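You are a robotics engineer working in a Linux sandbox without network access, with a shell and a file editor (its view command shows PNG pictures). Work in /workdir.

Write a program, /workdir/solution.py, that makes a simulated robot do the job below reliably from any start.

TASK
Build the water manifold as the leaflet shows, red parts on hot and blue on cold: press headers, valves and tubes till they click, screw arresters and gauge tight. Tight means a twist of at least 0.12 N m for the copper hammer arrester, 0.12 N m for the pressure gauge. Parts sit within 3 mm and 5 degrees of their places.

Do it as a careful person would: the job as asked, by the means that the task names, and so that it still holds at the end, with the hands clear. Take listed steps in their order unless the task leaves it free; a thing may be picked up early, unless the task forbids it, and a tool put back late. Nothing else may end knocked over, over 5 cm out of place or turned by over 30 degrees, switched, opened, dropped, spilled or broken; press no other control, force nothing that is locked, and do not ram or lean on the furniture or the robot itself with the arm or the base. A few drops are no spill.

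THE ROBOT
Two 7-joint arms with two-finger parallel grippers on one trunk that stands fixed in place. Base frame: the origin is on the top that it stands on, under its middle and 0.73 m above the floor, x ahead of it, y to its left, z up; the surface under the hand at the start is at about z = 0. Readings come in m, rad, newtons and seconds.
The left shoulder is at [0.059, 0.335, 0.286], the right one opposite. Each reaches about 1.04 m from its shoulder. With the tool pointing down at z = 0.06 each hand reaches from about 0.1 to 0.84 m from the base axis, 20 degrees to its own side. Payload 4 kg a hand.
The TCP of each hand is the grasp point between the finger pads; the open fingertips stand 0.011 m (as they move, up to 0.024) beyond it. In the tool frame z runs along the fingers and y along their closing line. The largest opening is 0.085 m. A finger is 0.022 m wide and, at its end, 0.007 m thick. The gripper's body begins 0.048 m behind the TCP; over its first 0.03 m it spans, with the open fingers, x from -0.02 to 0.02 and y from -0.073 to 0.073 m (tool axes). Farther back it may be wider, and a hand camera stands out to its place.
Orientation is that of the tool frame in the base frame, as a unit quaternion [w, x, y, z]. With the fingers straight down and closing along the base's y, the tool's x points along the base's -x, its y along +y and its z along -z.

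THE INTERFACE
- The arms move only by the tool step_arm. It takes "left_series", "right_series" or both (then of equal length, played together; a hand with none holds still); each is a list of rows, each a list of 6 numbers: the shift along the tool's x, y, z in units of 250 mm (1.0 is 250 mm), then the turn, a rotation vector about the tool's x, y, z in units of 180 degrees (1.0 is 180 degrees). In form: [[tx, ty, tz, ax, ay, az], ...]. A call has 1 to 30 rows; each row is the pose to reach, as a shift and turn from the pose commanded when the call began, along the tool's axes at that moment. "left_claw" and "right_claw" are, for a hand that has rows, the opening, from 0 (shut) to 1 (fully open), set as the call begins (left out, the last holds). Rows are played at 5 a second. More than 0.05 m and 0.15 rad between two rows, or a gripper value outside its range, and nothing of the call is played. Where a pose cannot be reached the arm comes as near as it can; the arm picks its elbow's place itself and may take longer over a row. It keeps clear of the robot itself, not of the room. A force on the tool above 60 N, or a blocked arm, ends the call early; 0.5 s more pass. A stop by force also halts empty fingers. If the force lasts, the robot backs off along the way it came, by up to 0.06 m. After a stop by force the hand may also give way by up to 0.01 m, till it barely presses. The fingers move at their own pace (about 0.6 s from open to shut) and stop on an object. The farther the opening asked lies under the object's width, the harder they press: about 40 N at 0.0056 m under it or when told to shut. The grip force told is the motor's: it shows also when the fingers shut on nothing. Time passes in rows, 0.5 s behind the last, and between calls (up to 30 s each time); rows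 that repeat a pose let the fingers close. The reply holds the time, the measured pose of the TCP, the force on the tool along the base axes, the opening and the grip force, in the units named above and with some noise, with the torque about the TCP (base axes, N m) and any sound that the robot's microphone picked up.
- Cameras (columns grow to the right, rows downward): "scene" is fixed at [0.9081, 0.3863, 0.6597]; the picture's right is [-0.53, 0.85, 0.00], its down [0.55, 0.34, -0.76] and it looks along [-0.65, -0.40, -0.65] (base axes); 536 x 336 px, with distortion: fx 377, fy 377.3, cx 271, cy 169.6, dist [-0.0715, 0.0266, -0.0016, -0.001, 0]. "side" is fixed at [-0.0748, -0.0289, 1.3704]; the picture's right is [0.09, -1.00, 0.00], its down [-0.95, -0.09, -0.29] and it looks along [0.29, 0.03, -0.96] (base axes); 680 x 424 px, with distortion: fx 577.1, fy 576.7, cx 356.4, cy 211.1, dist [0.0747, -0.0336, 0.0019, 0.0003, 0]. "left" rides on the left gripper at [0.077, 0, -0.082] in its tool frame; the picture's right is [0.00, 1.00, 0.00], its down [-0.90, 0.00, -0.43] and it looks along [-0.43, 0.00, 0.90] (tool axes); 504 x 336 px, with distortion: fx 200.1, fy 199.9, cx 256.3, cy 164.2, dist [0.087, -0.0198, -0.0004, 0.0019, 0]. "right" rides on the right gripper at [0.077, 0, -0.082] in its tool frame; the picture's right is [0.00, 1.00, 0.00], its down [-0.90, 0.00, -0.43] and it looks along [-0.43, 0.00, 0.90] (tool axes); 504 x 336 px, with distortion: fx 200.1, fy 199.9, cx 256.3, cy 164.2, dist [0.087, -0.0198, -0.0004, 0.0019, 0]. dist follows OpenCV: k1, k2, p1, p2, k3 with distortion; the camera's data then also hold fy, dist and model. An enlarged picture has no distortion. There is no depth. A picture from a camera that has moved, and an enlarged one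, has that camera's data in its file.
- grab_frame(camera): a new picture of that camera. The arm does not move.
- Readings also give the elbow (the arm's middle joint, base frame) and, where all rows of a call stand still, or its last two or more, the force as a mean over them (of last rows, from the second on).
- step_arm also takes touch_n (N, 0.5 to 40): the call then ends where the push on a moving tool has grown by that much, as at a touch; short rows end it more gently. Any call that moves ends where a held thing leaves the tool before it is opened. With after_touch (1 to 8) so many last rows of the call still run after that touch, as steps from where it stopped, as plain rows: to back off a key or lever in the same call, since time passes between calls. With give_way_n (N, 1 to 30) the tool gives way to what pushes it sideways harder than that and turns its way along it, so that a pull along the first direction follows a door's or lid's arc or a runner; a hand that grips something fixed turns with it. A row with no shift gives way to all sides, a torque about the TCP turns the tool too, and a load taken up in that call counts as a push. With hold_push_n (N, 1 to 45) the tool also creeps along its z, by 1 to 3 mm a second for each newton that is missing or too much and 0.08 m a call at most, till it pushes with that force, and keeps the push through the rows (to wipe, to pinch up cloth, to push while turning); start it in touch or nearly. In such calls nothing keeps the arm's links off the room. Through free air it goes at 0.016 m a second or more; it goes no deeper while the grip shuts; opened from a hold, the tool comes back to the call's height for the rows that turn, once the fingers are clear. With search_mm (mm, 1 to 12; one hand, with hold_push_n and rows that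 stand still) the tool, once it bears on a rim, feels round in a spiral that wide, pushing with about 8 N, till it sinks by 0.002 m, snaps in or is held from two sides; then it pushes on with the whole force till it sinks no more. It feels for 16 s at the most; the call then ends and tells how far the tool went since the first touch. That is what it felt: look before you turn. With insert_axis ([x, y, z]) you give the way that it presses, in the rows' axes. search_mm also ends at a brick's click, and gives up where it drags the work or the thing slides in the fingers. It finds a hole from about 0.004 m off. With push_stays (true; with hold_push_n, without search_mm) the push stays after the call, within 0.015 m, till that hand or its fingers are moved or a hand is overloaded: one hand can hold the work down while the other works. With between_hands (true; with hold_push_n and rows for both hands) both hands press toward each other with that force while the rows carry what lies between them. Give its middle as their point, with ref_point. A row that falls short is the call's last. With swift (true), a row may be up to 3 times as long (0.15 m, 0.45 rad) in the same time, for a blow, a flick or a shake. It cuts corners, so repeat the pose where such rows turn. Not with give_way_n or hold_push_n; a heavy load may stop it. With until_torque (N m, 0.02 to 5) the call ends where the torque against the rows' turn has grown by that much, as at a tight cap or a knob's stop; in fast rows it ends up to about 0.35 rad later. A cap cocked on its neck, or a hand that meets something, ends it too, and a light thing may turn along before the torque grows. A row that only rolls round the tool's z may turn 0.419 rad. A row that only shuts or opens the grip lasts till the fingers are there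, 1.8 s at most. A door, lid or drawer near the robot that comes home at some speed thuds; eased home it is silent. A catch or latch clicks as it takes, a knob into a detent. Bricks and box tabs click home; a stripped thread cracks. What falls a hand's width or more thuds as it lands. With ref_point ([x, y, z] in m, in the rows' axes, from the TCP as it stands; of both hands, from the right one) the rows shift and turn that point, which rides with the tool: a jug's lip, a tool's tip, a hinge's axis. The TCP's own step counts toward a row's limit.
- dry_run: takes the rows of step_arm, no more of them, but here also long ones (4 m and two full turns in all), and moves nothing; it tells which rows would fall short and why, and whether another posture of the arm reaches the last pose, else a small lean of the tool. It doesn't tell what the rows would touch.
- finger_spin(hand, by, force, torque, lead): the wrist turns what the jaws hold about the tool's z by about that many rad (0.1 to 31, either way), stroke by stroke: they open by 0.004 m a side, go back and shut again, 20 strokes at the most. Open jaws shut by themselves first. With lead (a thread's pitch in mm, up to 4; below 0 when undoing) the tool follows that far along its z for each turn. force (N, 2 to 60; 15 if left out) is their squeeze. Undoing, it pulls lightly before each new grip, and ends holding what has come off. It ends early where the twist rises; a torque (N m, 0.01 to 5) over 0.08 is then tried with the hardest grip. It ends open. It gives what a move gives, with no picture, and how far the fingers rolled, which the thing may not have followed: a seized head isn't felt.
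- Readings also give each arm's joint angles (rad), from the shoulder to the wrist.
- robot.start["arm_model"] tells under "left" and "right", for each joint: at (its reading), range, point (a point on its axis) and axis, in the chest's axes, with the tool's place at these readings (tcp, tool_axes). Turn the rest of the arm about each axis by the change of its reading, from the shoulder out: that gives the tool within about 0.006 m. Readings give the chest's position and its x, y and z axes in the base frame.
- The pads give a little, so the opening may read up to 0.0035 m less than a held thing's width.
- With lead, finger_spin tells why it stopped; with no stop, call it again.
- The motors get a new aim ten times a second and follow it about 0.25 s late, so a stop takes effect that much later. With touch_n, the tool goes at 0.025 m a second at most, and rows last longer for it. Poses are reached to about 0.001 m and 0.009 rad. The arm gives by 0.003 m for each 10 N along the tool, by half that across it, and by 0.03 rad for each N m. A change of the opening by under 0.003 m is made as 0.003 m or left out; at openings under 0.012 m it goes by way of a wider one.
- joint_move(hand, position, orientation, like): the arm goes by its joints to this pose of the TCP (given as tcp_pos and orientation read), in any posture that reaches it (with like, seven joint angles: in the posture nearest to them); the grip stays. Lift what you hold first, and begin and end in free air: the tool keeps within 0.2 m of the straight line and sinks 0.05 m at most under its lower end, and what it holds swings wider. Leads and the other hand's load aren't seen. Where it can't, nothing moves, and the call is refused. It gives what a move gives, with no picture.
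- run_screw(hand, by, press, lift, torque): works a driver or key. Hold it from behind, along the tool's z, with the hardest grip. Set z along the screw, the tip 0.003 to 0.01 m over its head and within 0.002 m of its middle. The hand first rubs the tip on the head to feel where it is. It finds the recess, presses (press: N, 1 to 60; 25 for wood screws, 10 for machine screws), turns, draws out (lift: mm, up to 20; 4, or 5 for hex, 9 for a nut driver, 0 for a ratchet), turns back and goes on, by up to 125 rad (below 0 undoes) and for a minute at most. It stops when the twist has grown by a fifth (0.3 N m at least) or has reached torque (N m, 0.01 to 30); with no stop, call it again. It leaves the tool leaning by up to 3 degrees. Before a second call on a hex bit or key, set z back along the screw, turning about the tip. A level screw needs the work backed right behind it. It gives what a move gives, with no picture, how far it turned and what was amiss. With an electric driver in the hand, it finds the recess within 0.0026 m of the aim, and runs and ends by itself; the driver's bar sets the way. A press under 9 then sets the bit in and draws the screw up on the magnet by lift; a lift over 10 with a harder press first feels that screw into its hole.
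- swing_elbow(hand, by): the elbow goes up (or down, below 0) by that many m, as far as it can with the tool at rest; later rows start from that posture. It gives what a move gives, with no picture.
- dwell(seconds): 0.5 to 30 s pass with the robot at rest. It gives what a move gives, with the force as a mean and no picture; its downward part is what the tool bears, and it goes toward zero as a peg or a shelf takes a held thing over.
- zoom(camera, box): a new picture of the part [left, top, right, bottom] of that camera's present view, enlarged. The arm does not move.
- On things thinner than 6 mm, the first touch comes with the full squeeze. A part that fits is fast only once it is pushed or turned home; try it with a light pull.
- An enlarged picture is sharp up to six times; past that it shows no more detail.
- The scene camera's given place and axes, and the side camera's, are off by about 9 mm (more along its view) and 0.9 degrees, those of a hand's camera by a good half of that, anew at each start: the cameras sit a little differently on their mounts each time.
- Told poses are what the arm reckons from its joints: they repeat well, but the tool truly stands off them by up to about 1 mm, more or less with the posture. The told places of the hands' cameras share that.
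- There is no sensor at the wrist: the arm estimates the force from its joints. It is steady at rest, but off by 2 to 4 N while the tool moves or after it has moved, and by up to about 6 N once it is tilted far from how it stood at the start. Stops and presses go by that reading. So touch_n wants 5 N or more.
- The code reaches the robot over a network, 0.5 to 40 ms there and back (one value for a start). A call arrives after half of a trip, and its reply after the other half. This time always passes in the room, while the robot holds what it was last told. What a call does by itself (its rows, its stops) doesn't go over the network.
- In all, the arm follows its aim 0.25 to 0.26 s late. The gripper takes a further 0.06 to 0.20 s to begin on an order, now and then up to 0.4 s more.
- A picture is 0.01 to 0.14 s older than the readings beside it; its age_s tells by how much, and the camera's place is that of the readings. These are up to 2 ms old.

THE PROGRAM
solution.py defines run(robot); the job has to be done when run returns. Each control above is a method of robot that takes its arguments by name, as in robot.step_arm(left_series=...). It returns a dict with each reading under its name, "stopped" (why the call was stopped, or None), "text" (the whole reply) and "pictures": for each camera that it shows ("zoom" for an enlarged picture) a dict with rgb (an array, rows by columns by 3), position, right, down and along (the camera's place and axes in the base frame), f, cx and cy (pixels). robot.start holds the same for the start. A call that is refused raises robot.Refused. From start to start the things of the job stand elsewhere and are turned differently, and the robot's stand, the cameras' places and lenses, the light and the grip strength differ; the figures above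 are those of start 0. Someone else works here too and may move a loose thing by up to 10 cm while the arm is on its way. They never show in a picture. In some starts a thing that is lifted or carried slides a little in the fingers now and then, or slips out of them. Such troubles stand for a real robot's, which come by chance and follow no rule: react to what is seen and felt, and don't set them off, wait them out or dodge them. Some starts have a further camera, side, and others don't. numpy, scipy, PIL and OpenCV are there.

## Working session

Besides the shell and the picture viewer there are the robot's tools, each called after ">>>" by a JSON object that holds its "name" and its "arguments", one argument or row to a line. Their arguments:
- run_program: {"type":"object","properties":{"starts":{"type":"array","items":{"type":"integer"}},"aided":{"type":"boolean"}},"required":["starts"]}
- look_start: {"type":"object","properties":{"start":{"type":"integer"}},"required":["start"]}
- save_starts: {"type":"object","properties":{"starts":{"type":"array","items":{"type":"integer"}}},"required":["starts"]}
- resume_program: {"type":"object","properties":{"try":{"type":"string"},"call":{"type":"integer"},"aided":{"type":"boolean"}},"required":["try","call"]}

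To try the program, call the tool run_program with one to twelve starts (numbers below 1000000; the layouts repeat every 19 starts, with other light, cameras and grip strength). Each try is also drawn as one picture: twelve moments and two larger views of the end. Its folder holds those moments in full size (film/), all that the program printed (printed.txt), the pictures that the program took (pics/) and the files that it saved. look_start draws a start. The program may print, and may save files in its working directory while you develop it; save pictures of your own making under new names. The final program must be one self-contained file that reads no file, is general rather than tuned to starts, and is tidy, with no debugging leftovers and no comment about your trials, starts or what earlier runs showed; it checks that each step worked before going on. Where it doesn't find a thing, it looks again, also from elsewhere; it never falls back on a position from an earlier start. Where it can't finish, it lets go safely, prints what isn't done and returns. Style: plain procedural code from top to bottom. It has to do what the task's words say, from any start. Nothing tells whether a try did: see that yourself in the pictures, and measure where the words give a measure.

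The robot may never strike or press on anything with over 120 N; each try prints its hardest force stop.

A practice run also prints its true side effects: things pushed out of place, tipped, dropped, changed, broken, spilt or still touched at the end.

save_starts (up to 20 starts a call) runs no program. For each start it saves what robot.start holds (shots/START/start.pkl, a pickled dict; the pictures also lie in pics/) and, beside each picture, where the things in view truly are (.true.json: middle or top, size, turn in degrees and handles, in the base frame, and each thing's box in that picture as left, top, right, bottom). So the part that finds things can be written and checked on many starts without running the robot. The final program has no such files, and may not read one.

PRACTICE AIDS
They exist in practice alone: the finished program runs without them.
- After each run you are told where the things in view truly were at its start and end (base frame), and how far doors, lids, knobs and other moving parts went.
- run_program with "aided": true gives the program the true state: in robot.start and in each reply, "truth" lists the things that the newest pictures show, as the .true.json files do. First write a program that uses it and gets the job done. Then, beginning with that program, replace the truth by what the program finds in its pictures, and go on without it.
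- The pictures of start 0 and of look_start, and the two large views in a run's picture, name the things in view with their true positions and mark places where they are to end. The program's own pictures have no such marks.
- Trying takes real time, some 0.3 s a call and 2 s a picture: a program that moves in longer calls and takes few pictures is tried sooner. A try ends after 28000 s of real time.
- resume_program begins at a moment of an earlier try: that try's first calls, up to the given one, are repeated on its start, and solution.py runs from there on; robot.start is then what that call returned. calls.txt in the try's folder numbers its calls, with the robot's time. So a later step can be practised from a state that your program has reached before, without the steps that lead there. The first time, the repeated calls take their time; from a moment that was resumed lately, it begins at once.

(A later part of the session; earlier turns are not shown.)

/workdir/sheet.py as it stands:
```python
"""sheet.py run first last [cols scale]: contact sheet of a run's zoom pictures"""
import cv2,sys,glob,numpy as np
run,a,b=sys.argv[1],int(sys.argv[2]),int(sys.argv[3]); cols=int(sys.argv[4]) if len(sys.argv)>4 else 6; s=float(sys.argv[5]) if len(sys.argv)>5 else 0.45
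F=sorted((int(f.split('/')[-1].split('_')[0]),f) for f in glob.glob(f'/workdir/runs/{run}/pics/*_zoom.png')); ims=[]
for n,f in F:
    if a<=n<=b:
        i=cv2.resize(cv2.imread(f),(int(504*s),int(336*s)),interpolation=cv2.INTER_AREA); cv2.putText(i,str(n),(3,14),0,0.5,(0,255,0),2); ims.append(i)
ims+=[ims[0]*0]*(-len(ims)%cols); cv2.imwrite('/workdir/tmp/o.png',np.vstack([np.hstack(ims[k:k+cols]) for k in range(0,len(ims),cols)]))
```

```bash
cd /workdir; cat src/g_plan.py
```

```text
# ---------------------------------------------------------------- choosing a grasp

SCREWED = ("gauge", "arrester")
# Grasps from above: the point between the pads (mm), the width, the headings of the tool (degrees), and a cost.
TOP_GRASPS = {
    "header": [((0, y, z), 30, (90, 270), abs(y) / 40 + (z - 24) / 8) for y in (0, -12, 12, -25, 25) for z in (24, 30)],
    "valve": [((6.25, 0, 32), 37.9, (90, 270), 0), ((0, 0, 44), 25.4, (180,), 5)],
    "arrester": [((0, 0, 85), 26.9, range(0, 360, 30), 0)],
    "gauge": [((0, 0, 38), 48, range(0, 360, 15), 0)],
    "tube": [((0, 0, z), 16, range(0, 360, 30), (z - 58) / 20) for z in (58, 75)],
}
# Grasps across a lying part: the point between the pads, the width, the line that they have to close along, and a cost.
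SIDE_GRASPS = {
    "valve": [((6.25, 0, z), 37.9, X, abs(z - 30) / 12) for z in (30, 20, 40)] + [((0, 0, z), 25.4, Y, 1.5) for z in (14, 46)]
             + [((0, 0, z), 25.4, None, 5) for z in (-1, 61)],
    "arrester": [((0, 0, z), 26.9, None, abs(z - 58) / 25) for z in (58, 70, 45, 84, 30)] + [((0, 0, 5), 23, None, 4)],
    "tube": [((0, 0, z), 16, None, abs(z - 50) / 25) for z in (50, 65, 35, 80, 12)],
    "gauge": [((0, 0, 38), 48, None, 0), ((0, 0, 7), 23, None, 2)],
}
NO_PLAN = dict(cost=np.inf)


def upright(part):
    return part["pose"][2, 2] > 0.98


def upside_down(part):
    return part["pose"][2, 2] < -0.98


def perched(part):
    return part.get("perched", False)


def pinch(frame, width, depth):
    """The tool pointing down the frame's z, with the frame's origin that deep between the fingers."""
    return frame @ DOWN @ shift(z=depth - fingertip(width))


def lying_frame(part):
    """Axes along a lying part, level across it, and upward."""
    axis = part["pose"][:3, 2]
    across = np.cross(Z, axis) / norm(np.cross(Z, axis))
    frame = np.eye(4)
    frame[:3, :3] = np.c_[axis, across, np.cross(axis, across)]
    return frame


def top_grasps(part, pose):
    return [(pinch(pose @ shift(*np.multiply(point, MM)) @ turn(Z * heading * DEG) @ turn(Y * lean * DEG), width * MM, 0.01),
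             width * MM, cost + abs(lean) / 5)
            for point, width, headings, cost in TOP_GRASPS[part["kind"]] for heading in headings for lean in (0, -8, 8, -16, 16)]


def side_grasps(part):
    """Grasps across a part that lies or leans. A header is taken by a stub, or by the hexagon under it."""
    kind, pose, ways = part["kind"], part["pose"], []
    frame, floor = lying_frame(part), corners(part)[:, 2].min()
    places = SIDE_GRASPS.get(kind) or [((0, y, 49), 18.5, Y, abs(y) / 30) for y in PORTS[part["name"].split()[0]][-3:-1]]
    for (place, width, line, cost), tilt, roll in itertools.product(places, range(-90, 91, 10), (0, -12, 12, -22, 22, -35, 35)):
        point, axes = apply(pose, np.array([place]) * MM)[0], frame @ turn(X * roll * DEG) @ turn(Y * tilt * DEG)
        askew = line is not None and abs(axes[:3, 1] @ pose[:3, :3] @ line) < 0.935
        if axes[2, 2] < 0.45 or askew or kind == "header" and (tilt < 0 or roll):
            continue
        depth = min((point[2] - floor - 0.0022 - np.abs(axes[2, :2]) @ [0.011, width * MM / 2 + 0.011]) / axes[2, 2], 0.008)
        for less, heading in itertools.product((0, 0.005) if perched(part) else (0,), (0, np.pi)):
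            if depth - less > (0.0012 if roll or less else -0.003):
                ways.append((pinch(shift(*point) @ axes @ turn(Z * heading), width * MM, depth - less), width * MM, cost + abs(roll) / 8 + 200 * less))
    if kind == "valve":
        centre = shift(*pose[:3, 3] + 0.03 * pose[:3, 2]) @ frame
        ways += [(pinch(centre @ turn(X * roll * DEG) @ shift(y=aside) @ turn(Z * heading * DEG), 0.06, depth), 0.06, 1 + (depth < 0) + 200 * abs(aside))
                 for heading in (90, 270) for roll in (0, -8, 8, -16, 16, -30, 30) for depth in (0.005, -0.004) for aside in (0, -0.006, 0.006)]
    return ways


def grasps(part):
    """Ways to take a part as it rests: the tool's pose, the width and a cost."""
    kind, pose = part["kind"], part["pose"]
    if upright(part):
        return top_grasps(part, pose)
    if not upside_down(part):
        return side_grasps(part)
    point, width = SIDE_GRASPS[kind][0][:2]
    centre = pose @ shift(*np.multiply(point, MM)) @ DOWN
    ways = [(pinch(centre @ turn(Z * heading * DEG) @ turn(Y * lean * DEG), width * MM, depth), width * MM, 0)
            for heading in range(90, 450, 180 if kind == "valve" else 30) for lean in (-55, -40, 40, 55) for depth in (0.006, -0.004)]
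    return ways + (top_grasps(part, pose @ END_OVER_END[kind]) if kind in END_OVER_END else [])


def pose_costs(hand, poses, width, things):
    """For each tool pose: what it costs to come down to it, the posture there, and how wide the fingers may open."""
    costs, joints, openings = np.full(len(poses), np.inf), np.zeros((len(poses), 7)), np.zeros(len(poses))
    things = things + [BERTH]
    shut = clearance(place_balls(poses, gripper_balls(width)), things)
    some = np.flatnonzero(shut > 0.0012)
    if len(some):
        options, cost = postures(hand, np.r_[poses[some], shift(z=0.05) @ poses[some]])
        cost = (cost[:len(some)] + cost[len(some):]) / 2
        reached = np.isfinite(cost).any(1)
        some, options, cost = some[reached], options[:len(some)][reached], cost[reached]
    if len(some):
        best = np.argsort(cost, axis=1)[:, :4]
        options, cost = np.take_along_axis(options, best[..., None], 1), np.take_along_axis(cost, best, 1)
        cost[clearance(forward(hand, options)[1][..., [0, 1, 4, 5, 6], :], things) < 0.005] = np.inf
        gaps = np.minimum(shut[some], [clearance(place_balls(poses[some], gripper_balls(width + extra)), things) for extra in (0.014, 0.007)])
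        gaps = np.minimum(gaps, clearance(place_balls(shift(z=0.04) @ poses[some], gripper_balls(width + 0.007)), things))
        tight = np.where(gaps > 0.0012, np.maximum(0.006 - gaps, 0) ** 2 / 0.002 ** 2, np.inf) + [[0], [1.2]]
        costs[some], joints[some] = cost.min(1) + tight.min(0), options[np.arange(len(some)), cost.argmin(1)]
        openings[some] = width + np.where(tight.argmin(0), 0.007, 0.014)
    return costs, joints, openings


def by_width(ways):
    for width in sorted({way[1] for way in ways}):
        yield width, [np.array(column) for column in zip(*[way for way in ways if way[1] == width])]


def ease(part, things):
    """The cost of the easiest grasp of a part among these things."""
    return min((costs + pose_costs(hand, poses, width, things)[0]).min() for width, (poses, _, costs) in by_width(grasps(part)) for hand in HANDS)


def plan(part, goals, goal_costs, steepest):
    """The best hand, grasp and goal for moving a part, with the tool no further than so steep from upright at the goal."""
    things, best = others(part), NO_PLAN
    goals, goal_costs = goals[np.isfinite(goal_costs)], goal_costs[np.isfinite(goal_costs)]
    ways = [(pose, width, cost, inv(part["pose"]) @ pose) for pose, width, cost in grasps(part)]
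    ways = [way for way in ways if len(goals) and (goals[0] @ way[3])[2, 2] < -np.cos(steepest)]
    for hand, (width, (poses, _, costs, holds)) in itertools.product(HANDS, by_width(ways)):
        pick_costs, pick_joints, openings = pose_costs(hand, poses, width, things)
        costs = costs + pick_costs + (2 + poses[:, 2, 2] + (goals[0] @ holds)[:, 2, 2]) ** 2 + 0.7 * (hand != state.get("hand", hand))
        costs += [4 * sum(hand == h and np.abs(hold - old).max() < 0.02 for h, old in part.get("tried", [])) for hold in holds]
        for k in np.argsort(costs)[:12 + 150 // len(goals)]:
            if costs[k] + goal_costs.min() < best["cost"]:
                place_costs, joints, releases = pose_costs(hand, goals @ holds[k], width, things)
                total = costs[k] + goal_costs + place_costs + 0.2 * np.abs(joints - pick_joints[k]).max(1)
                if total.min() < best["cost"]:
                    best = dict(cost=total.min(), hand=hand, hold=holds[k], grasp=poses[k], width=width, opening=openings[k],
                                goal=goals[total.argmin()], release=releases[total.argmin()], aim="table")
    return best


def plan_mounting(part, target):
    goals = target @ yaws(12 if part["kind"] in ROUND else 1)
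    return dict(plan(part, goals, np.zeros(len(goals)), (3 if part["kind"] in SCREWED else 20) * DEG), aim="place")


def free_places(part, rest, target):
    """Poses on free spots of the table that a hand can also reach the part's place on the board from, and their costs."""
    things, spots = others(part), table_spots(0.03)
    ring = np.concatenate([yaws(12)[:, :3, 0] * radius for radius in (0.015, 0.035, 0.06)]) + 0.012 * Z
    spots = spots[clearance(as_balls(spots[:, None] + ring), things) > 0.004]
    spots = spots[on_table(spots, 0.08)]
    costs = []
    for hand in HANDS:
        down = postures(hand, np.array([shift(*spot + 0.08 * Z) @ DOWN @ turn(Z * np.pi) for spot in spots]))[1].min(1)
        leaning = [pinch(target @ shift(z=0.06) @ turn(Z * a * DEG) @ turn(Y * 10 * DEG), 0.03, 0) for a in range(0, 360, 45)]
        costs.append(down + postures(hand, np.array(leaning))[1].min())
    room = clearance(as_balls(spots[:, None] + 0.16 * Z, 0.15), things)
    costs = np.min(costs, axis=0) + 3 * norm(spots - target[:3, 3], axis=1) + 3 * norm(spots - middle(part), axis=1) - 20 * np.minimum(room, 0)
    costs += sum(5 * (norm(spots - spot, axis=1) < 0.06) for spot, slant in part.get("stays", []) if abs(slant - rest[2, 2]) < 0.3)
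    poses, pose_cost = [np.zeros((0, 4, 4))], []
    while len(poses) < 8 and np.isfinite(costs).any():
        spot = spots[costs.argmin()]
        poses.append(shift(*spot) @ yaws(18) @ rest)
        pose_cost += [costs.min()] * 18
        costs = np.where(norm(spots - spot, axis=1) < 0.085, np.inf, costs)
    poses = np.concatenate(poses)
    return poses, np.where(room_at(part, shift(z=0.01) @ poses) > 0.012, pose_cost, np.inf)


def room_at(part, poses):
    return clearance(place_balls(poses, as_balls(part["shape"]["skin"])), others(part))


def plan_standing(part, target):
    """Stand a part up where a hand can take it in a way that also suits its place."""
    goals, costs = free_places(part, np.eye(4), target)
    things, later = others(part), [np.full(len(goals), 20.0)]
    for hand, (width, (holds, _, extras)) in itertools.product(HANDS, by_width(top_grasps(part, np.eye(4)))):
        if part["kind"] not in ROUND:
            extras = extras + pose_costs(hand, target @ holds, width, things)[0]
            later += [extras[k] + pose_costs(hand, goals @ holds[k], width, things)[0] for k in np.argsort(extras)[:4] if extras[k] < 20]
    return plan(part, goals, costs + np.min(later, axis=0) - np.min(later, initial=20), 72 * DEG)


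def all_rests(part):
    return [rest @ flip for rest in rests(part["name"]) for flip in (np.eye(4), END_OVER_END.get(part["kind"])) if flip is not None]


def as_it_rests(part):
    """The rest that is nearest to a part's pose; if none is near, the part is only laid level and left to roll."""
    rest = max(all_rests(part), key=lambda pose: pose[2, :3] @ part["pose"][2, :3])
    return rest if rest[2, :3] @ part["pose"][2, :3] > 0.85 else resting(part["name"], rotvec(inv(lying_frame(part)) @ part["pose"]))


def plan_lying(part, target, rest):
    """Lay a part where a hand that leans toward its top can take it to stand it up."""
    goals, costs = free_places(part, rest, target)
    holds = [(cost, inv(rest) @ pose, width) for pose, width, cost in grasps(dict(part, pose=rest))]
    holds = sorted([way for way in holds if -0.8 < way[1][2, 2] < -0.45], key=lambda way: way[0])[:6]
    later = [pose_costs(hand, goals @ hold, width, others(part))[0] for hand in HANDS for _, hold, width in holds]
    return plan(part, goals, costs + np.min(later, axis=0), 60 * DEG) if later else NO_PLAN


def plan_shifting(part, target):
    return plan_lying(part, target, as_it_rests(part))


def plan_laying(part, target):
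    rolls = yaws(12)[:6 if part["kind"] in ROUND else 1]
    options = [plan_lying(part, target, rest @ roll) for rest in all_rests(part) if abs(rest[2, 2]) < 0.7 for roll in rolls]
    return min(options, key=lambda option: option["cost"])


def plan_fetching(part, target):
    """Bring a part out into the open as it rests; each time to another spot and facing another way."""
    goals, costs = free_places(part, as_it_rests(part), target)
    return plan(part, goals, costs + np.random.default_rng(len(part["detours"])).uniform(0, 3, len(costs)), 50 * DEG)


def pushes(part):
    """Ways to push a lying part: the spot pushed (x along the push), the distance, a cost and the poses that the part goes through.
    It is pushed along or across its length; a long one can also be swung round by its end."""
    shares, centre = np.arange(1, 17) / 16, shift(*middle(part)[:2])
    for frame in centre @ lying_frame(part) @ turn(Y * np.arcsin(part["pose"][2, 2])) @ yaws(4):
        rear, side = apply(inv(frame), corners(part)).min(0)[:2]
        for distance in (0.018, 0.035, 0.06, 0.1, 0.16, 0.23):
            yield frame @ shift(rear), distance, 20 * distance, [shift(*frame[:3, 0] * distance * k) @ part["pose"] for k in shares]
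        for end in (side, -side) if 0.04 < -side < 0.06 else ():
            pivot = frame @ shift(y=0.3 * end)
            yield frame @ shift(rear, end), 0.01, 8, [twist(pivot, [0, 0, 0, 0, 0, -np.sign(end) * k / 2]) @ part["pose"] for k in shares]


def plan_pushing(part, _):
    """Push a lying part with the shut fingers to where there is room to take it."""
    things, best = others(part), NO_PLAN
    leans = np.array([turn(X * a * DEG) @ turn(Y * b * DEG) @ turn(Z * c * DEG) @ DOWN
                      for a, b in itertools.product((0, -20, 20, -35, 35, -55, 55), repeat=2) for c in range(0, 360, 90) if abs(a * b) < 2000])
    fingers = apply(leans, gripper_balls(0)[:FINGER_POINTS, :3])
    lowest, least = fingers[..., 2].min(1), min(room_at(part, part["pose"][None])[0], 0) - 0.002
    for spot, distance, cost, course in pushes(part):
        if room_at(part, np.array(course)).min() < least or not on_table(apply(course[-1], part["shape"]["centre"][None]), 0.05)[0]:
            continue
        way = spot[:3, 0] * distance
        for height, hand in itertools.product((0.004, 0.0175), HANDS):
            front = np.where(fingers[..., 2] < lowest[:, None] + 0.025 - height, fingers[..., 0], -1).max(1)
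            starts = leans.copy()
            starts[:, :3, 3] = np.c_[-0.004 - front, -fingertip(0) * leans[:, 1, 2], height - lowest]
            starts = spot @ starts
            costs = cost + 6 * (1 + starts[:, 2, 2]) + 100 * height + pose_costs(hand, starts, 0, things + [part])[0]
            for k in np.arange(distance, 0, -0.03) / distance:
                costs[costs < best["cost"]] += pose_costs(hand, shift(*k * way) @ starts[costs < best["cost"]], 0, things)[0] * 0.015 / distance
            if costs.min() < best["cost"]:
                later = ease(dict(part, pose=course[-1]), things)
                if costs.min() + later < best["cost"]:
                    best = dict(cost=costs.min() + later, hand=hand, grasp=starts[costs.argmin()], way=way, goal=course[-1], aim="push")
    return best


def plan_move(part, target):
    """The next move for a part: onto its place, else upright onto a free spot, else to where it can be stood up."""
    if upright(part):
        planners = (plan_mounting, 0), (plan_standing, 7)
    elif upside_down(part):
        planners = (plan_laying, 0), (plan_fetching, 7)
    else:
        planners = (plan_standing, 0), (plan_shifting, 5), (plan_pushing, 8), (plan_fetching, 12)
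    best, detours = NO_PLAN, part.setdefault("detours", [])
    for planner, extra in planners:
        extra *= 1 + 0.6 * detours.count(planner.__name__)
        if best["cost"] > extra + 4:
            option = planner(part, target)
            best = min(best, dict(option, cost=option["cost"] + extra, by=planner.__name__), key=lambda choice: choice["cost"])
    detours.append(best.get("by"))
    return best
```

View /workdir/runs/036_start6028/film.png

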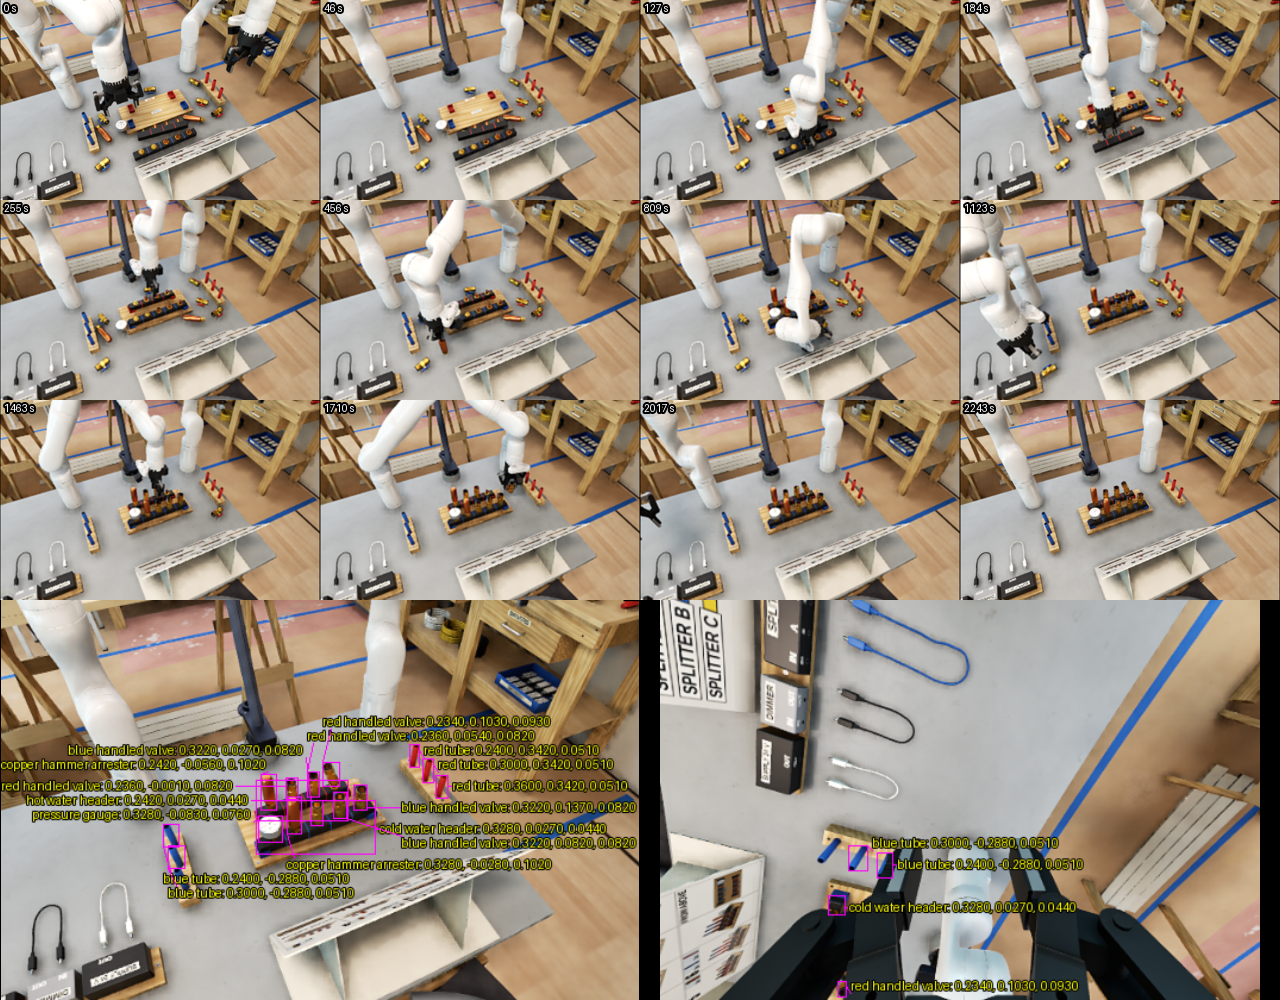

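```bash
cd /workdir; sed -n 672,748p runs/036_start6028/calls.txt | awk '{printf "%s %s %s | ", $1,$2,$4} END {print ""}'; ls runs/036_start6028/pics | grep png | sort -n | awk -F_ '$1>700 && $1<795' | tr '\n' ' '; python sheet.py 036_start6028 715 796 5 0.62
```

```text
672 1771.9 zoom | 673 1777.4 joint_move | 674 1777.4 zoom | 675 1777.4 zoom | 676 1780.7 joint_move | 677 1780.7 zoom | 678 1780.8 zoom | 679 1812.9 joint_move | 680 1812.9 zoom | 681 1813.0 zoom | 682 1818.0 joint_move | 683 1818.0 zoom | 684 1818.1 zoom | 685 1822.9 joint_move | 686 1823.0 zoom | 687 1823.0 zoom | 688 1828.5 joint_move | 689 1828.5 zoom | 690 1828.5 zoom | 691 1830.5 joint_move | 692 1830.6 zoom | 693 1830.6 zoom | 694 1862.0 joint_move | 695 1862.0 zoom | 696 1862.1 zoom | 697 1868.1 joint_move | 698 1868.1 zoom | 699 1868.1 zoom | 700 1874.2 joint_move | 701 1874.2 zoom | 702 1874.3 zoom | 703 1908.5 joint_move | 704 1912.5 joint_move | 705 1915.6 joint_move | 706 1918.9 joint_move | 707 1918.9 zoom | 708 1919.0 zoom | 709 1922.5 joint_move | 710 1922.5 zoom | 711 1922.6 zoom | 712 1928.1 joint_move | 713 1928.1 zoom | 714 1928.2 zoom | 715 1934.1 joint_move | 716 1934.1 zoom | 717 1934.1 zoom | 718 1940.7 joint_move | 719 1940.8 zoom | 720 1940.8 zoom | 721 1943.6 joint_move | 722 1943.6 zoom | 723 1943.7 zoom | 724 1950.4 joint_move | 725 1954.0 joint_move | 726 1957.4 joint_move | 727 1957.4 zoom | 728 1957.5 zoom | 729 1961.1 joint_move | 730 1961.1 zoom | 731 1961.1 zoom | 732 1967.0 joint_move | 733 1967.0 zoom | 734 1967.1 zoom | 735 1971.8 joint_move | 736 1971.8 zoom | 737 1971.9 zoom | 738 1979.9 joint_move | 739 1979.9 zoom | 740 1980.0 zoom | 741 1982.8 joint_move | 742 1982.8 zoom | 743 1982.8 zoom | 744 2016.7 joint_move | 745 2020.4 joint_move | 746 2024.2 joint_move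 | 747 2024.2 zoom | 748 2024.2 zoom | 
713_zoom.png 727_zoom.png 728_zoom.png 730_zoom.png 731_zoom.png 733_zoom.png 734_zoom.png 737_zoom.png 738_zoom.png 740_zoom.png 741_zoom.png 743_zoom.png 744_zoom.png 746_zoom.png 747_zoom.png 749_zoom.png 750_zoom.png 752_zoom.png 753_zoom.png 755_zoom.png 756_zoom.png 758_zoom.png 759_zoom.png 765_zoom.png 766_zoom.png 768_zoom.png 769_zoom.png 771_zoom.png 772_zoom.png 774_zoom.png 775_zoom.png 777_zoom.png 778_zoom.png 780_zoom.png 781_zoom.png 785_zoom.png 786_zoom.png 788_zoom.png 789_zoom.png 791_zoom.png 792_zoom.png 794_zoom.png 
```

View /workdir/tmp/o.png

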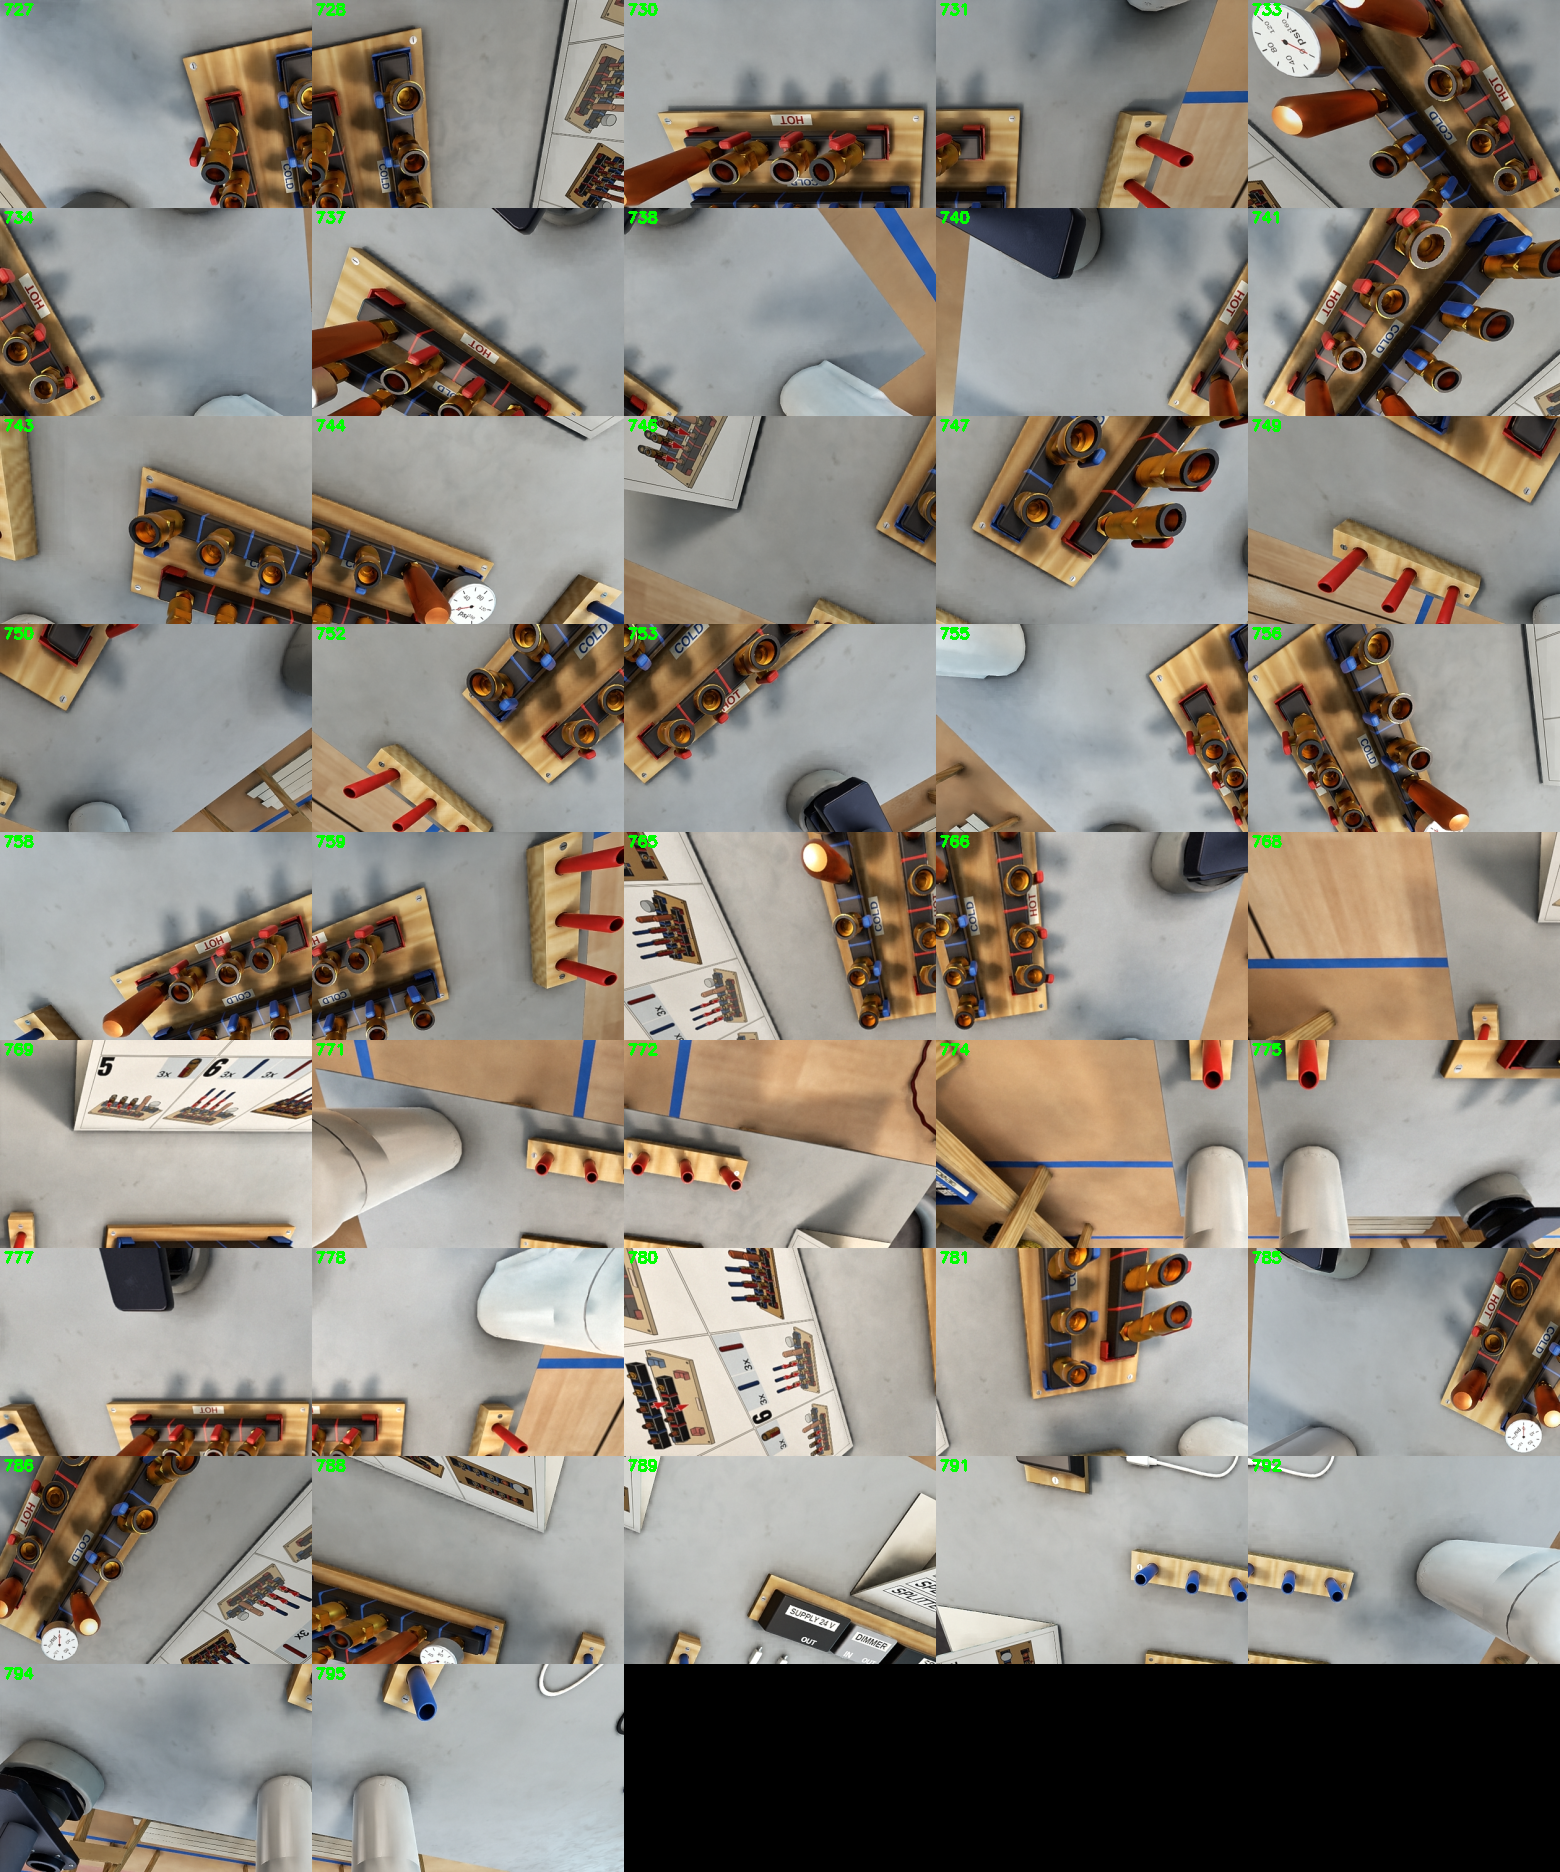

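```bash
cd /workdir; sed -n 612,674p runs/036_start6028/calls.txt | awk '{printf "%s %s %s | ", $1,$2,$4} END {print ""}'; ls runs/036_start6028/pics | grep png | sort -n | awk -F_ '$1>640 && $1<730' | tr '\n' ' '; python sheet.py 036_start6028 672 714 4 0.8; cat src/d_motion.py
```

```text
612 1669.7 step_arm | 613 1671.9 joint_move | 614 1671.9 zoom | 615 1672.0 zoom | 616 1677.1 joint_move | 617 1677.1 zoom | 618 1677.2 zoom | 619 1683.5 joint_move | 620 1683.5 zoom | 621 1683.5 zoom | 622 1685.8 step_arm | 623 1688.8 joint_move | 624 1688.8 zoom | 625 1690.1 step_arm | 626 1692.8 step_arm | 627 1694.4 step_arm | 628 1695.5 step_arm | 629 1704.6 joint_move | 630 1707.5 joint_move | 631 1710.3 joint_move | 632 1714.9 joint_move | 633 1715.8 step_arm | 634 1715.8 zoom | 635 1717.0 step_arm | 636 1719.0 step_arm | 637 1720.9 step_arm | 638 1721.6 step_arm | 639 1723.3 step_arm | 640 1724.8 step_arm | 641 1725.5 step_arm | 642 1725.6 zoom | 643 1727.7 step_arm | 644 1728.5 joint_move | 645 1730.3 step_arm | 646 1732.2 step_arm | 647 1733.0 step_arm | 648 1734.9 step_arm | 649 1735.6 step_arm | 650 1736.5 step_arm | 651 1737.2 step_arm | 652 1741.6 step_arm | 653 1743.0 step_arm | 654 1746.4 joint_move | 655 1750.0 joint_move | 656 1751.2 step_arm | 657 1751.2 zoom | 658 1752.4 step_arm | 659 1755.0 step_arm | 660 1756.6 step_arm | 661 1757.7 step_arm | 662 1758.7 dwell | 663 1759.9 dwell | 664 1761.1 dwell | 665 1762.1 step_arm | 666 1763.1 step_arm | 667 1764.2 step_arm | 668 1765.7 step_arm | 669 1768.8 joint_move | 670 1771.8 joint_move | 671 1771.8 zoom | 672 1771.9 zoom | 673 1777.4 joint_move | 674 1777.4 zoom | 
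642_zoom.png 657_zoom.png 669_zoom.png 670_zoom.png 672_zoom.png 673_zoom.png 675_zoom.png 676_zoom.png 679_zoom.png 690_zoom.png 698_zoom.png 713_zoom.png 727_zoom.png 728_zoom.png 

# ---------------------------------------------------------------- moving

def call(control, **arguments):
    """Use a control of the robot and keep its readings."""
    reply = getattr(state["robot"], control)(**arguments)
    state["readings"].update(reply)
    state["clicks"] += "snap" in str(reply.get("heard")) or "click" in str(reply.get("heard"))
    trace(control, arguments, reply)  #dev
    return reply


def reading(hand, name):
    return np.array(state["readings"][f"{hand}_{name}"], float)


def tool(hand):
    pose = shift(*reading(hand, "tcp_pos"))
    pose[:3, :3] = Rotation.from_quat(np.roll(reading(hand, "orientation"), -1)).as_matrix()
    return pose


def aim(hand):
    """The commanded pose; after a stop or a push it is not known, and the measured one stands in."""
    return state["aim"].get(hand, tool(hand))


def step(hand, change, stride=0.03, rests=0, **options):
    """Move the tool straight by a change of pose given in its own axes."""
    offset, rotation = change[:3, 3], rotvec(change)
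    count = int(np.clip(np.ceil(max(norm(offset) / stride, norm(rotation) / 0.12)), 1, 30 - rests))
    rows = [np.r_[offset / 0.25, rotation / np.pi] * min(k / count, 1) for k in range(1, count + rests + 1)]
    before = state["aim"].pop(hand, None)
    reply = call("step_arm", **{hand + "_series": np.array(rows).tolist()}, **options)
    if before is not None and not reply["stopped"] and "hold_push_n" not in options and "out of reach" not in reply["text"]:
        state["aim"][hand] = before @ change
    return reply


def move(hand, pose, **options):
    return step(hand, inv(aim(hand)) @ pose, **options)


def rise(hand, height, **options):
    return move(hand, shift(z=height) @ aim(hand), **options)


def open_to(hand, width):
    """Set the fingers and return the opening that they came to."""
    step(hand, np.eye(4), **{hand + "_claw": float(np.clip(width / 0.085, 0, 1))})
    return float(reading(hand, "gripper_width"))


def others(part):
    return [item for item in state["things"] if item is not part and not item.get("lost")]


def other_hand(hand):
    return HANDS[hand == "left"]


def other_arm(hand):
    other = other_hand(hand)
    pose, links = forward(other, reading(other, "joint angles"))
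    balls = np.r_[links, [[*(pose[:3, 3] - back * pose[:3, 2]), 0.08] for back in (0.03, 0.13, 0.22, 0.31)]]
    columns = [dict(centre=ball[:3], half=np.full(3, ball[3]), round=True) for ball in balls]
    return dict(pose=np.eye(4), shape=dict(solids=columns, centre=np.zeros(3), radius=2))


def stretch_is_clear(hand, start, goal, balls, things):
    """Check a straight stretch in joint space; near its ends it may be as tight as the ends are."""
    poses, links = forward(hand, np.linspace(start, goal, int(np.abs(goal - start).max() / 0.04) + 4))
    gap = clearance(place_balls(poses, balls), things)
    needed = np.full(len(gap), 0.025)
    for end in (0, -1):
        needed = np.minimum(needed, min(gap[end], 0.02) - 0.002 + 0.1 * norm(poses[:, :3, 3] - poses[end, :3, 3], axis=1))
    if (gap <= needed).any():
        return False
    gap = clearance(links[:, [0, 1, 2, 4, 5, 6]], things)
    return (gap > min(gap[0] - 0.003, 0)).all()


def nearest_postures(hand, poses, joints):
    """For each tool pose the posture nearest to the given one, and how far the joints turn to it."""
    options, cost = postures(hand, poses)
    change = np.abs(options - joints).max(-1) + np.where(np.isfinite(cost), 0, np.inf)
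    return options[np.arange(len(options)), change.argmin(1)], change.min(1)


def exits(hand, joints, balls, things):
    """The posture itself and those that the tool gets to from it in a straight line, up or backward, with the distances."""
    pose = forward(hand, joints)[0]
    least = min(clearance(place_balls(pose[None], balls), things)[0] - 0.001, 0.003)
    ways = [(0.0, joints)]
    for way in (Z, -pose[:3, 2])[:1 + (pose[2, 2] > -0.98)]:
        line = np.array([shift(*way * 0.01 * k) @ pose for k in range(29)])
        clear = np.minimum.accumulate(clearance(place_balls(line, balls), things)) > least
        posture = joints
        for k in (2, 5, 9, 14, 20, 28):
            (posture,), (change,) = nearest_postures(hand, line[k], posture)
            if not clear[k] or change > 0.7:
                break
            ways.append((0.01 * k, posture))
    return ways


def waypoints(hand, start, goal, balls, things):
    """Postures in free air between start and goal: beside the straight line as low as they can be, above it, and at random."""
    ends = forward(hand, np.array([start, goal]))[0][:, :3, 3] * [1, 1, 0]
    offsets = np.r_[np.zeros((1, 3)), 0.11 * yaws(6)[:, :3, 0], 0.22 * yaws(8)[:, :3, 0]]
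    found = [(start + goal) / 2 + np.random.default_rng(0).normal(0, 0.4, (30, 7))]
    for share in np.linspace(0, 1, 5):
        between = start + share * (goal - start)
        poses = np.tile(forward(hand, between)[0], (len(offsets), 16, 1, 1))
        poses[..., :3, 3] = ends[0] + share * (ends[1] - ends[0]) + offsets[:, None] + np.linspace(0.05, 0.425, 16)[:, None] * Z
        lowest = (clearance(place_balls(poses, balls), things) > 0.027).argmax(1)
        joints, change = nearest_postures(hand, np.r_[poses[np.arange(len(offsets)), lowest], poses[0, 4::3]], between)
        found.append(joints[change < 1.2])
    found = np.clip(np.concatenate(found), JOINT_LOW + 0.05, JOINT_HIGH - 0.05)
    return found[clearance(place_balls(forward(hand, found)[0], balls), things) > 0.02]


def find_way(hand, start, goal, balls, things, laden, further):
    """Postures from start to goal: straight out (by some steps further, if asked), through the air in joint space and straight in.
    A load is carried low and over the bare table where that can be done."""
    outs, ins = (ways[min(further, len(ways) - 1):] for ways in (exits(hand, end, balls, things) for end in (start, goal)))
    for (_, a), (_, b) in sorted(itertools.product(outs, ins), key=lambda pair: pair[0][0] + pair[1][0]):
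        if not laden and stretch_is_clear(hand, a, b, balls, things):
            return [a, b]
    nodes = np.r_[[joints for _, joints in outs + ins], waypoints(hand, start, goal, balls, things)]
    first, second = np.triu_indices(len(nodes), 1)
    poses = forward(hand, np.linspace(nodes[first], nodes[second], 9, axis=1))[0]
    line, risk = poses[..., :3, 3], 1
    if laden:
        crowded = clearance(as_balls(line[:, 1:, None] * [1, 1, 0] + 0.025 * Z, 0.02), things) < 0
        risk = 1 + line[:, 1:, 2] / 0.05 + 6 * (crowded | ~on_table(line[:, 1:], 0.05))
    cost = (norm(np.diff(line, axis=1), axis=2) * risk).sum(1) + 0.1 * np.abs(nodes[first] - nodes[second]).max(1) + 0.05
    cost[clearance(place_balls(poses[:, 2:-2:2], balls[::11]), things).min(1) < 0] = np.inf
    graph = np.full((len(nodes) + 2,) * 2, np.inf)
    graph[first, second] = graph[second, first] = cost
    graph[-2, :len(outs)] = [0.01 + 5 * distance for distance, _ in outs]
    graph[len(outs):len(outs + ins), -1] = [0.01 + 5 * distance for distance, _ in ins]
    checked = set()
    for _ in range(400):
        before, path = dijkstra(graph, indices=len(nodes), return_predecessors=True)[1], [len(nodes) + 1]
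        while before[path[0]] >= 0:
            path.insert(0, before[path[0]])
        for a, b in zip(path[1:-2], path[2:-1]):
            if (a, b) not in checked and not stretch_is_clear(hand, nodes[a], nodes[b], balls, things):
                graph[a, b] = graph[b, a] = np.inf
                break
            checked.add((a, b))
        else:
            return list(nodes[path[1:-1]])
    return []


def go_to_posture(hand, start, joints, pose=None):
    """One straight stretch in joint space, halved where the tool would swing wide or dip."""
    line = forward(hand, np.linspace(start, joints, 11))[0][:, :3, 3]
    if norm(line - np.linspace(line[0], line[-1], 11), axis=1).max() > 0.15 or line[:, 2].min() < line[[0, -1], 2].min() - 0.035:
        go_to_posture(hand, start, (start + joints) / 2)
        start = (start + joints) / 2
        return go_to_posture(hand, start, joints, pose)
    pose = forward(hand, joints)[0] if pose is None else pose
    quaternion = np.roll(Rotation.from_matrix(pose[:3, :3]).as_quat(), 1)
    reply = call("joint_move", hand=hand, position=pose[:3, 3].tolist(), orientation=quaternion.tolist(), like=joints.tolist())
    state["aim"][hand] = pose
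    if reply["stopped"] or norm(tool(hand)[:3, 3] - pose[:3, 3]) > 0.01:
        del state["aim"][hand]
        raise Trouble(f"the {hand} arm was stopped on its way: {reply['stopped']}")


def glide(hand, pose, balls, things):
    """Go straight to a pose, feeling the way where it is narrow."""
    narrow = clearance(place_balls(np.linspace(aim(hand), pose, 12), balls), things).min() < 0.008
    stopped = move(hand, pose, stride=0.02, **dict(touch_n=14) if narrow else {})["stopped"]
    if stopped:
        raise Trouble(f"the {hand} arm was stopped on its way: {stopped}")


def travel(hand, pose, load=None, then=None):
    """Go to a pose by a clear way. The load is a held part; then is a pose to be reached from there in a straight line."""
    balls = gripper_balls(reading(hand, "gripper_width"))
    if load is not None:
        balls = np.r_[balls, as_balls(apply(inv(load["hold"]), load["shape"]["skin"]), 0.004)]
    things = others(load) + [other_arm(hand), BERTH]
    options, cost = postures(hand, np.array([pose, pose if then is None else then]))
    cost = cost.sum(0) + 0.4 * np.abs(options[0] - reading(hand, "joint angles")).max(1)
    choices, refusals = [k for k in np.argsort(cost)[:6] if np.isfinite(cost[k])], 0
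    while choices:
        choice = choices.pop(0)
        start, goal = reading(hand, "joint angles"), options[0, choice]
        path = find_way(hand, start, goal, balls, things, load is not None, min(refusals, 2))
        if not path:
            continue
        if not np.array_equal(path[0], start):
            glide(hand, forward(hand, path[0])[0] @ inv(forward(hand, start)[0]) @ aim(hand), balls, things)
        try:
            for here, there in zip(path, path[1:]):
                go_to_posture(hand, here, there, pose if np.array_equal(there, goal) else None)
        except state["robot"].Refused:
            log("refused", hand, here, there, sys.exc_info()[1])  #dev
            refusals += 1
            choices += [choice] * (refusals < 4)
            continue
        if not np.array_equal(path[-1], goal):
            glide(hand, pose, balls, things)
        return
    snap(dict(hand=hand, pose=pose, then=then, load=load and load["name"]))  #dev
    raise Trouble(f"no clear way for the {hand} arm")


def park(hand):
    """Fold an arm away to its own side."""
    joints = np.array([1.2 * SIDE[hand], 0.0, 0.0, 1.55, 0.0, 1.59, 0.0]) * JOINT_SIGNS[hand]
    pose = forward(hand, joints)[0]
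    if norm(tool(hand)[:3, 3] - pose[:3, 3]) > 0.03:
        travel(hand, pose)
```

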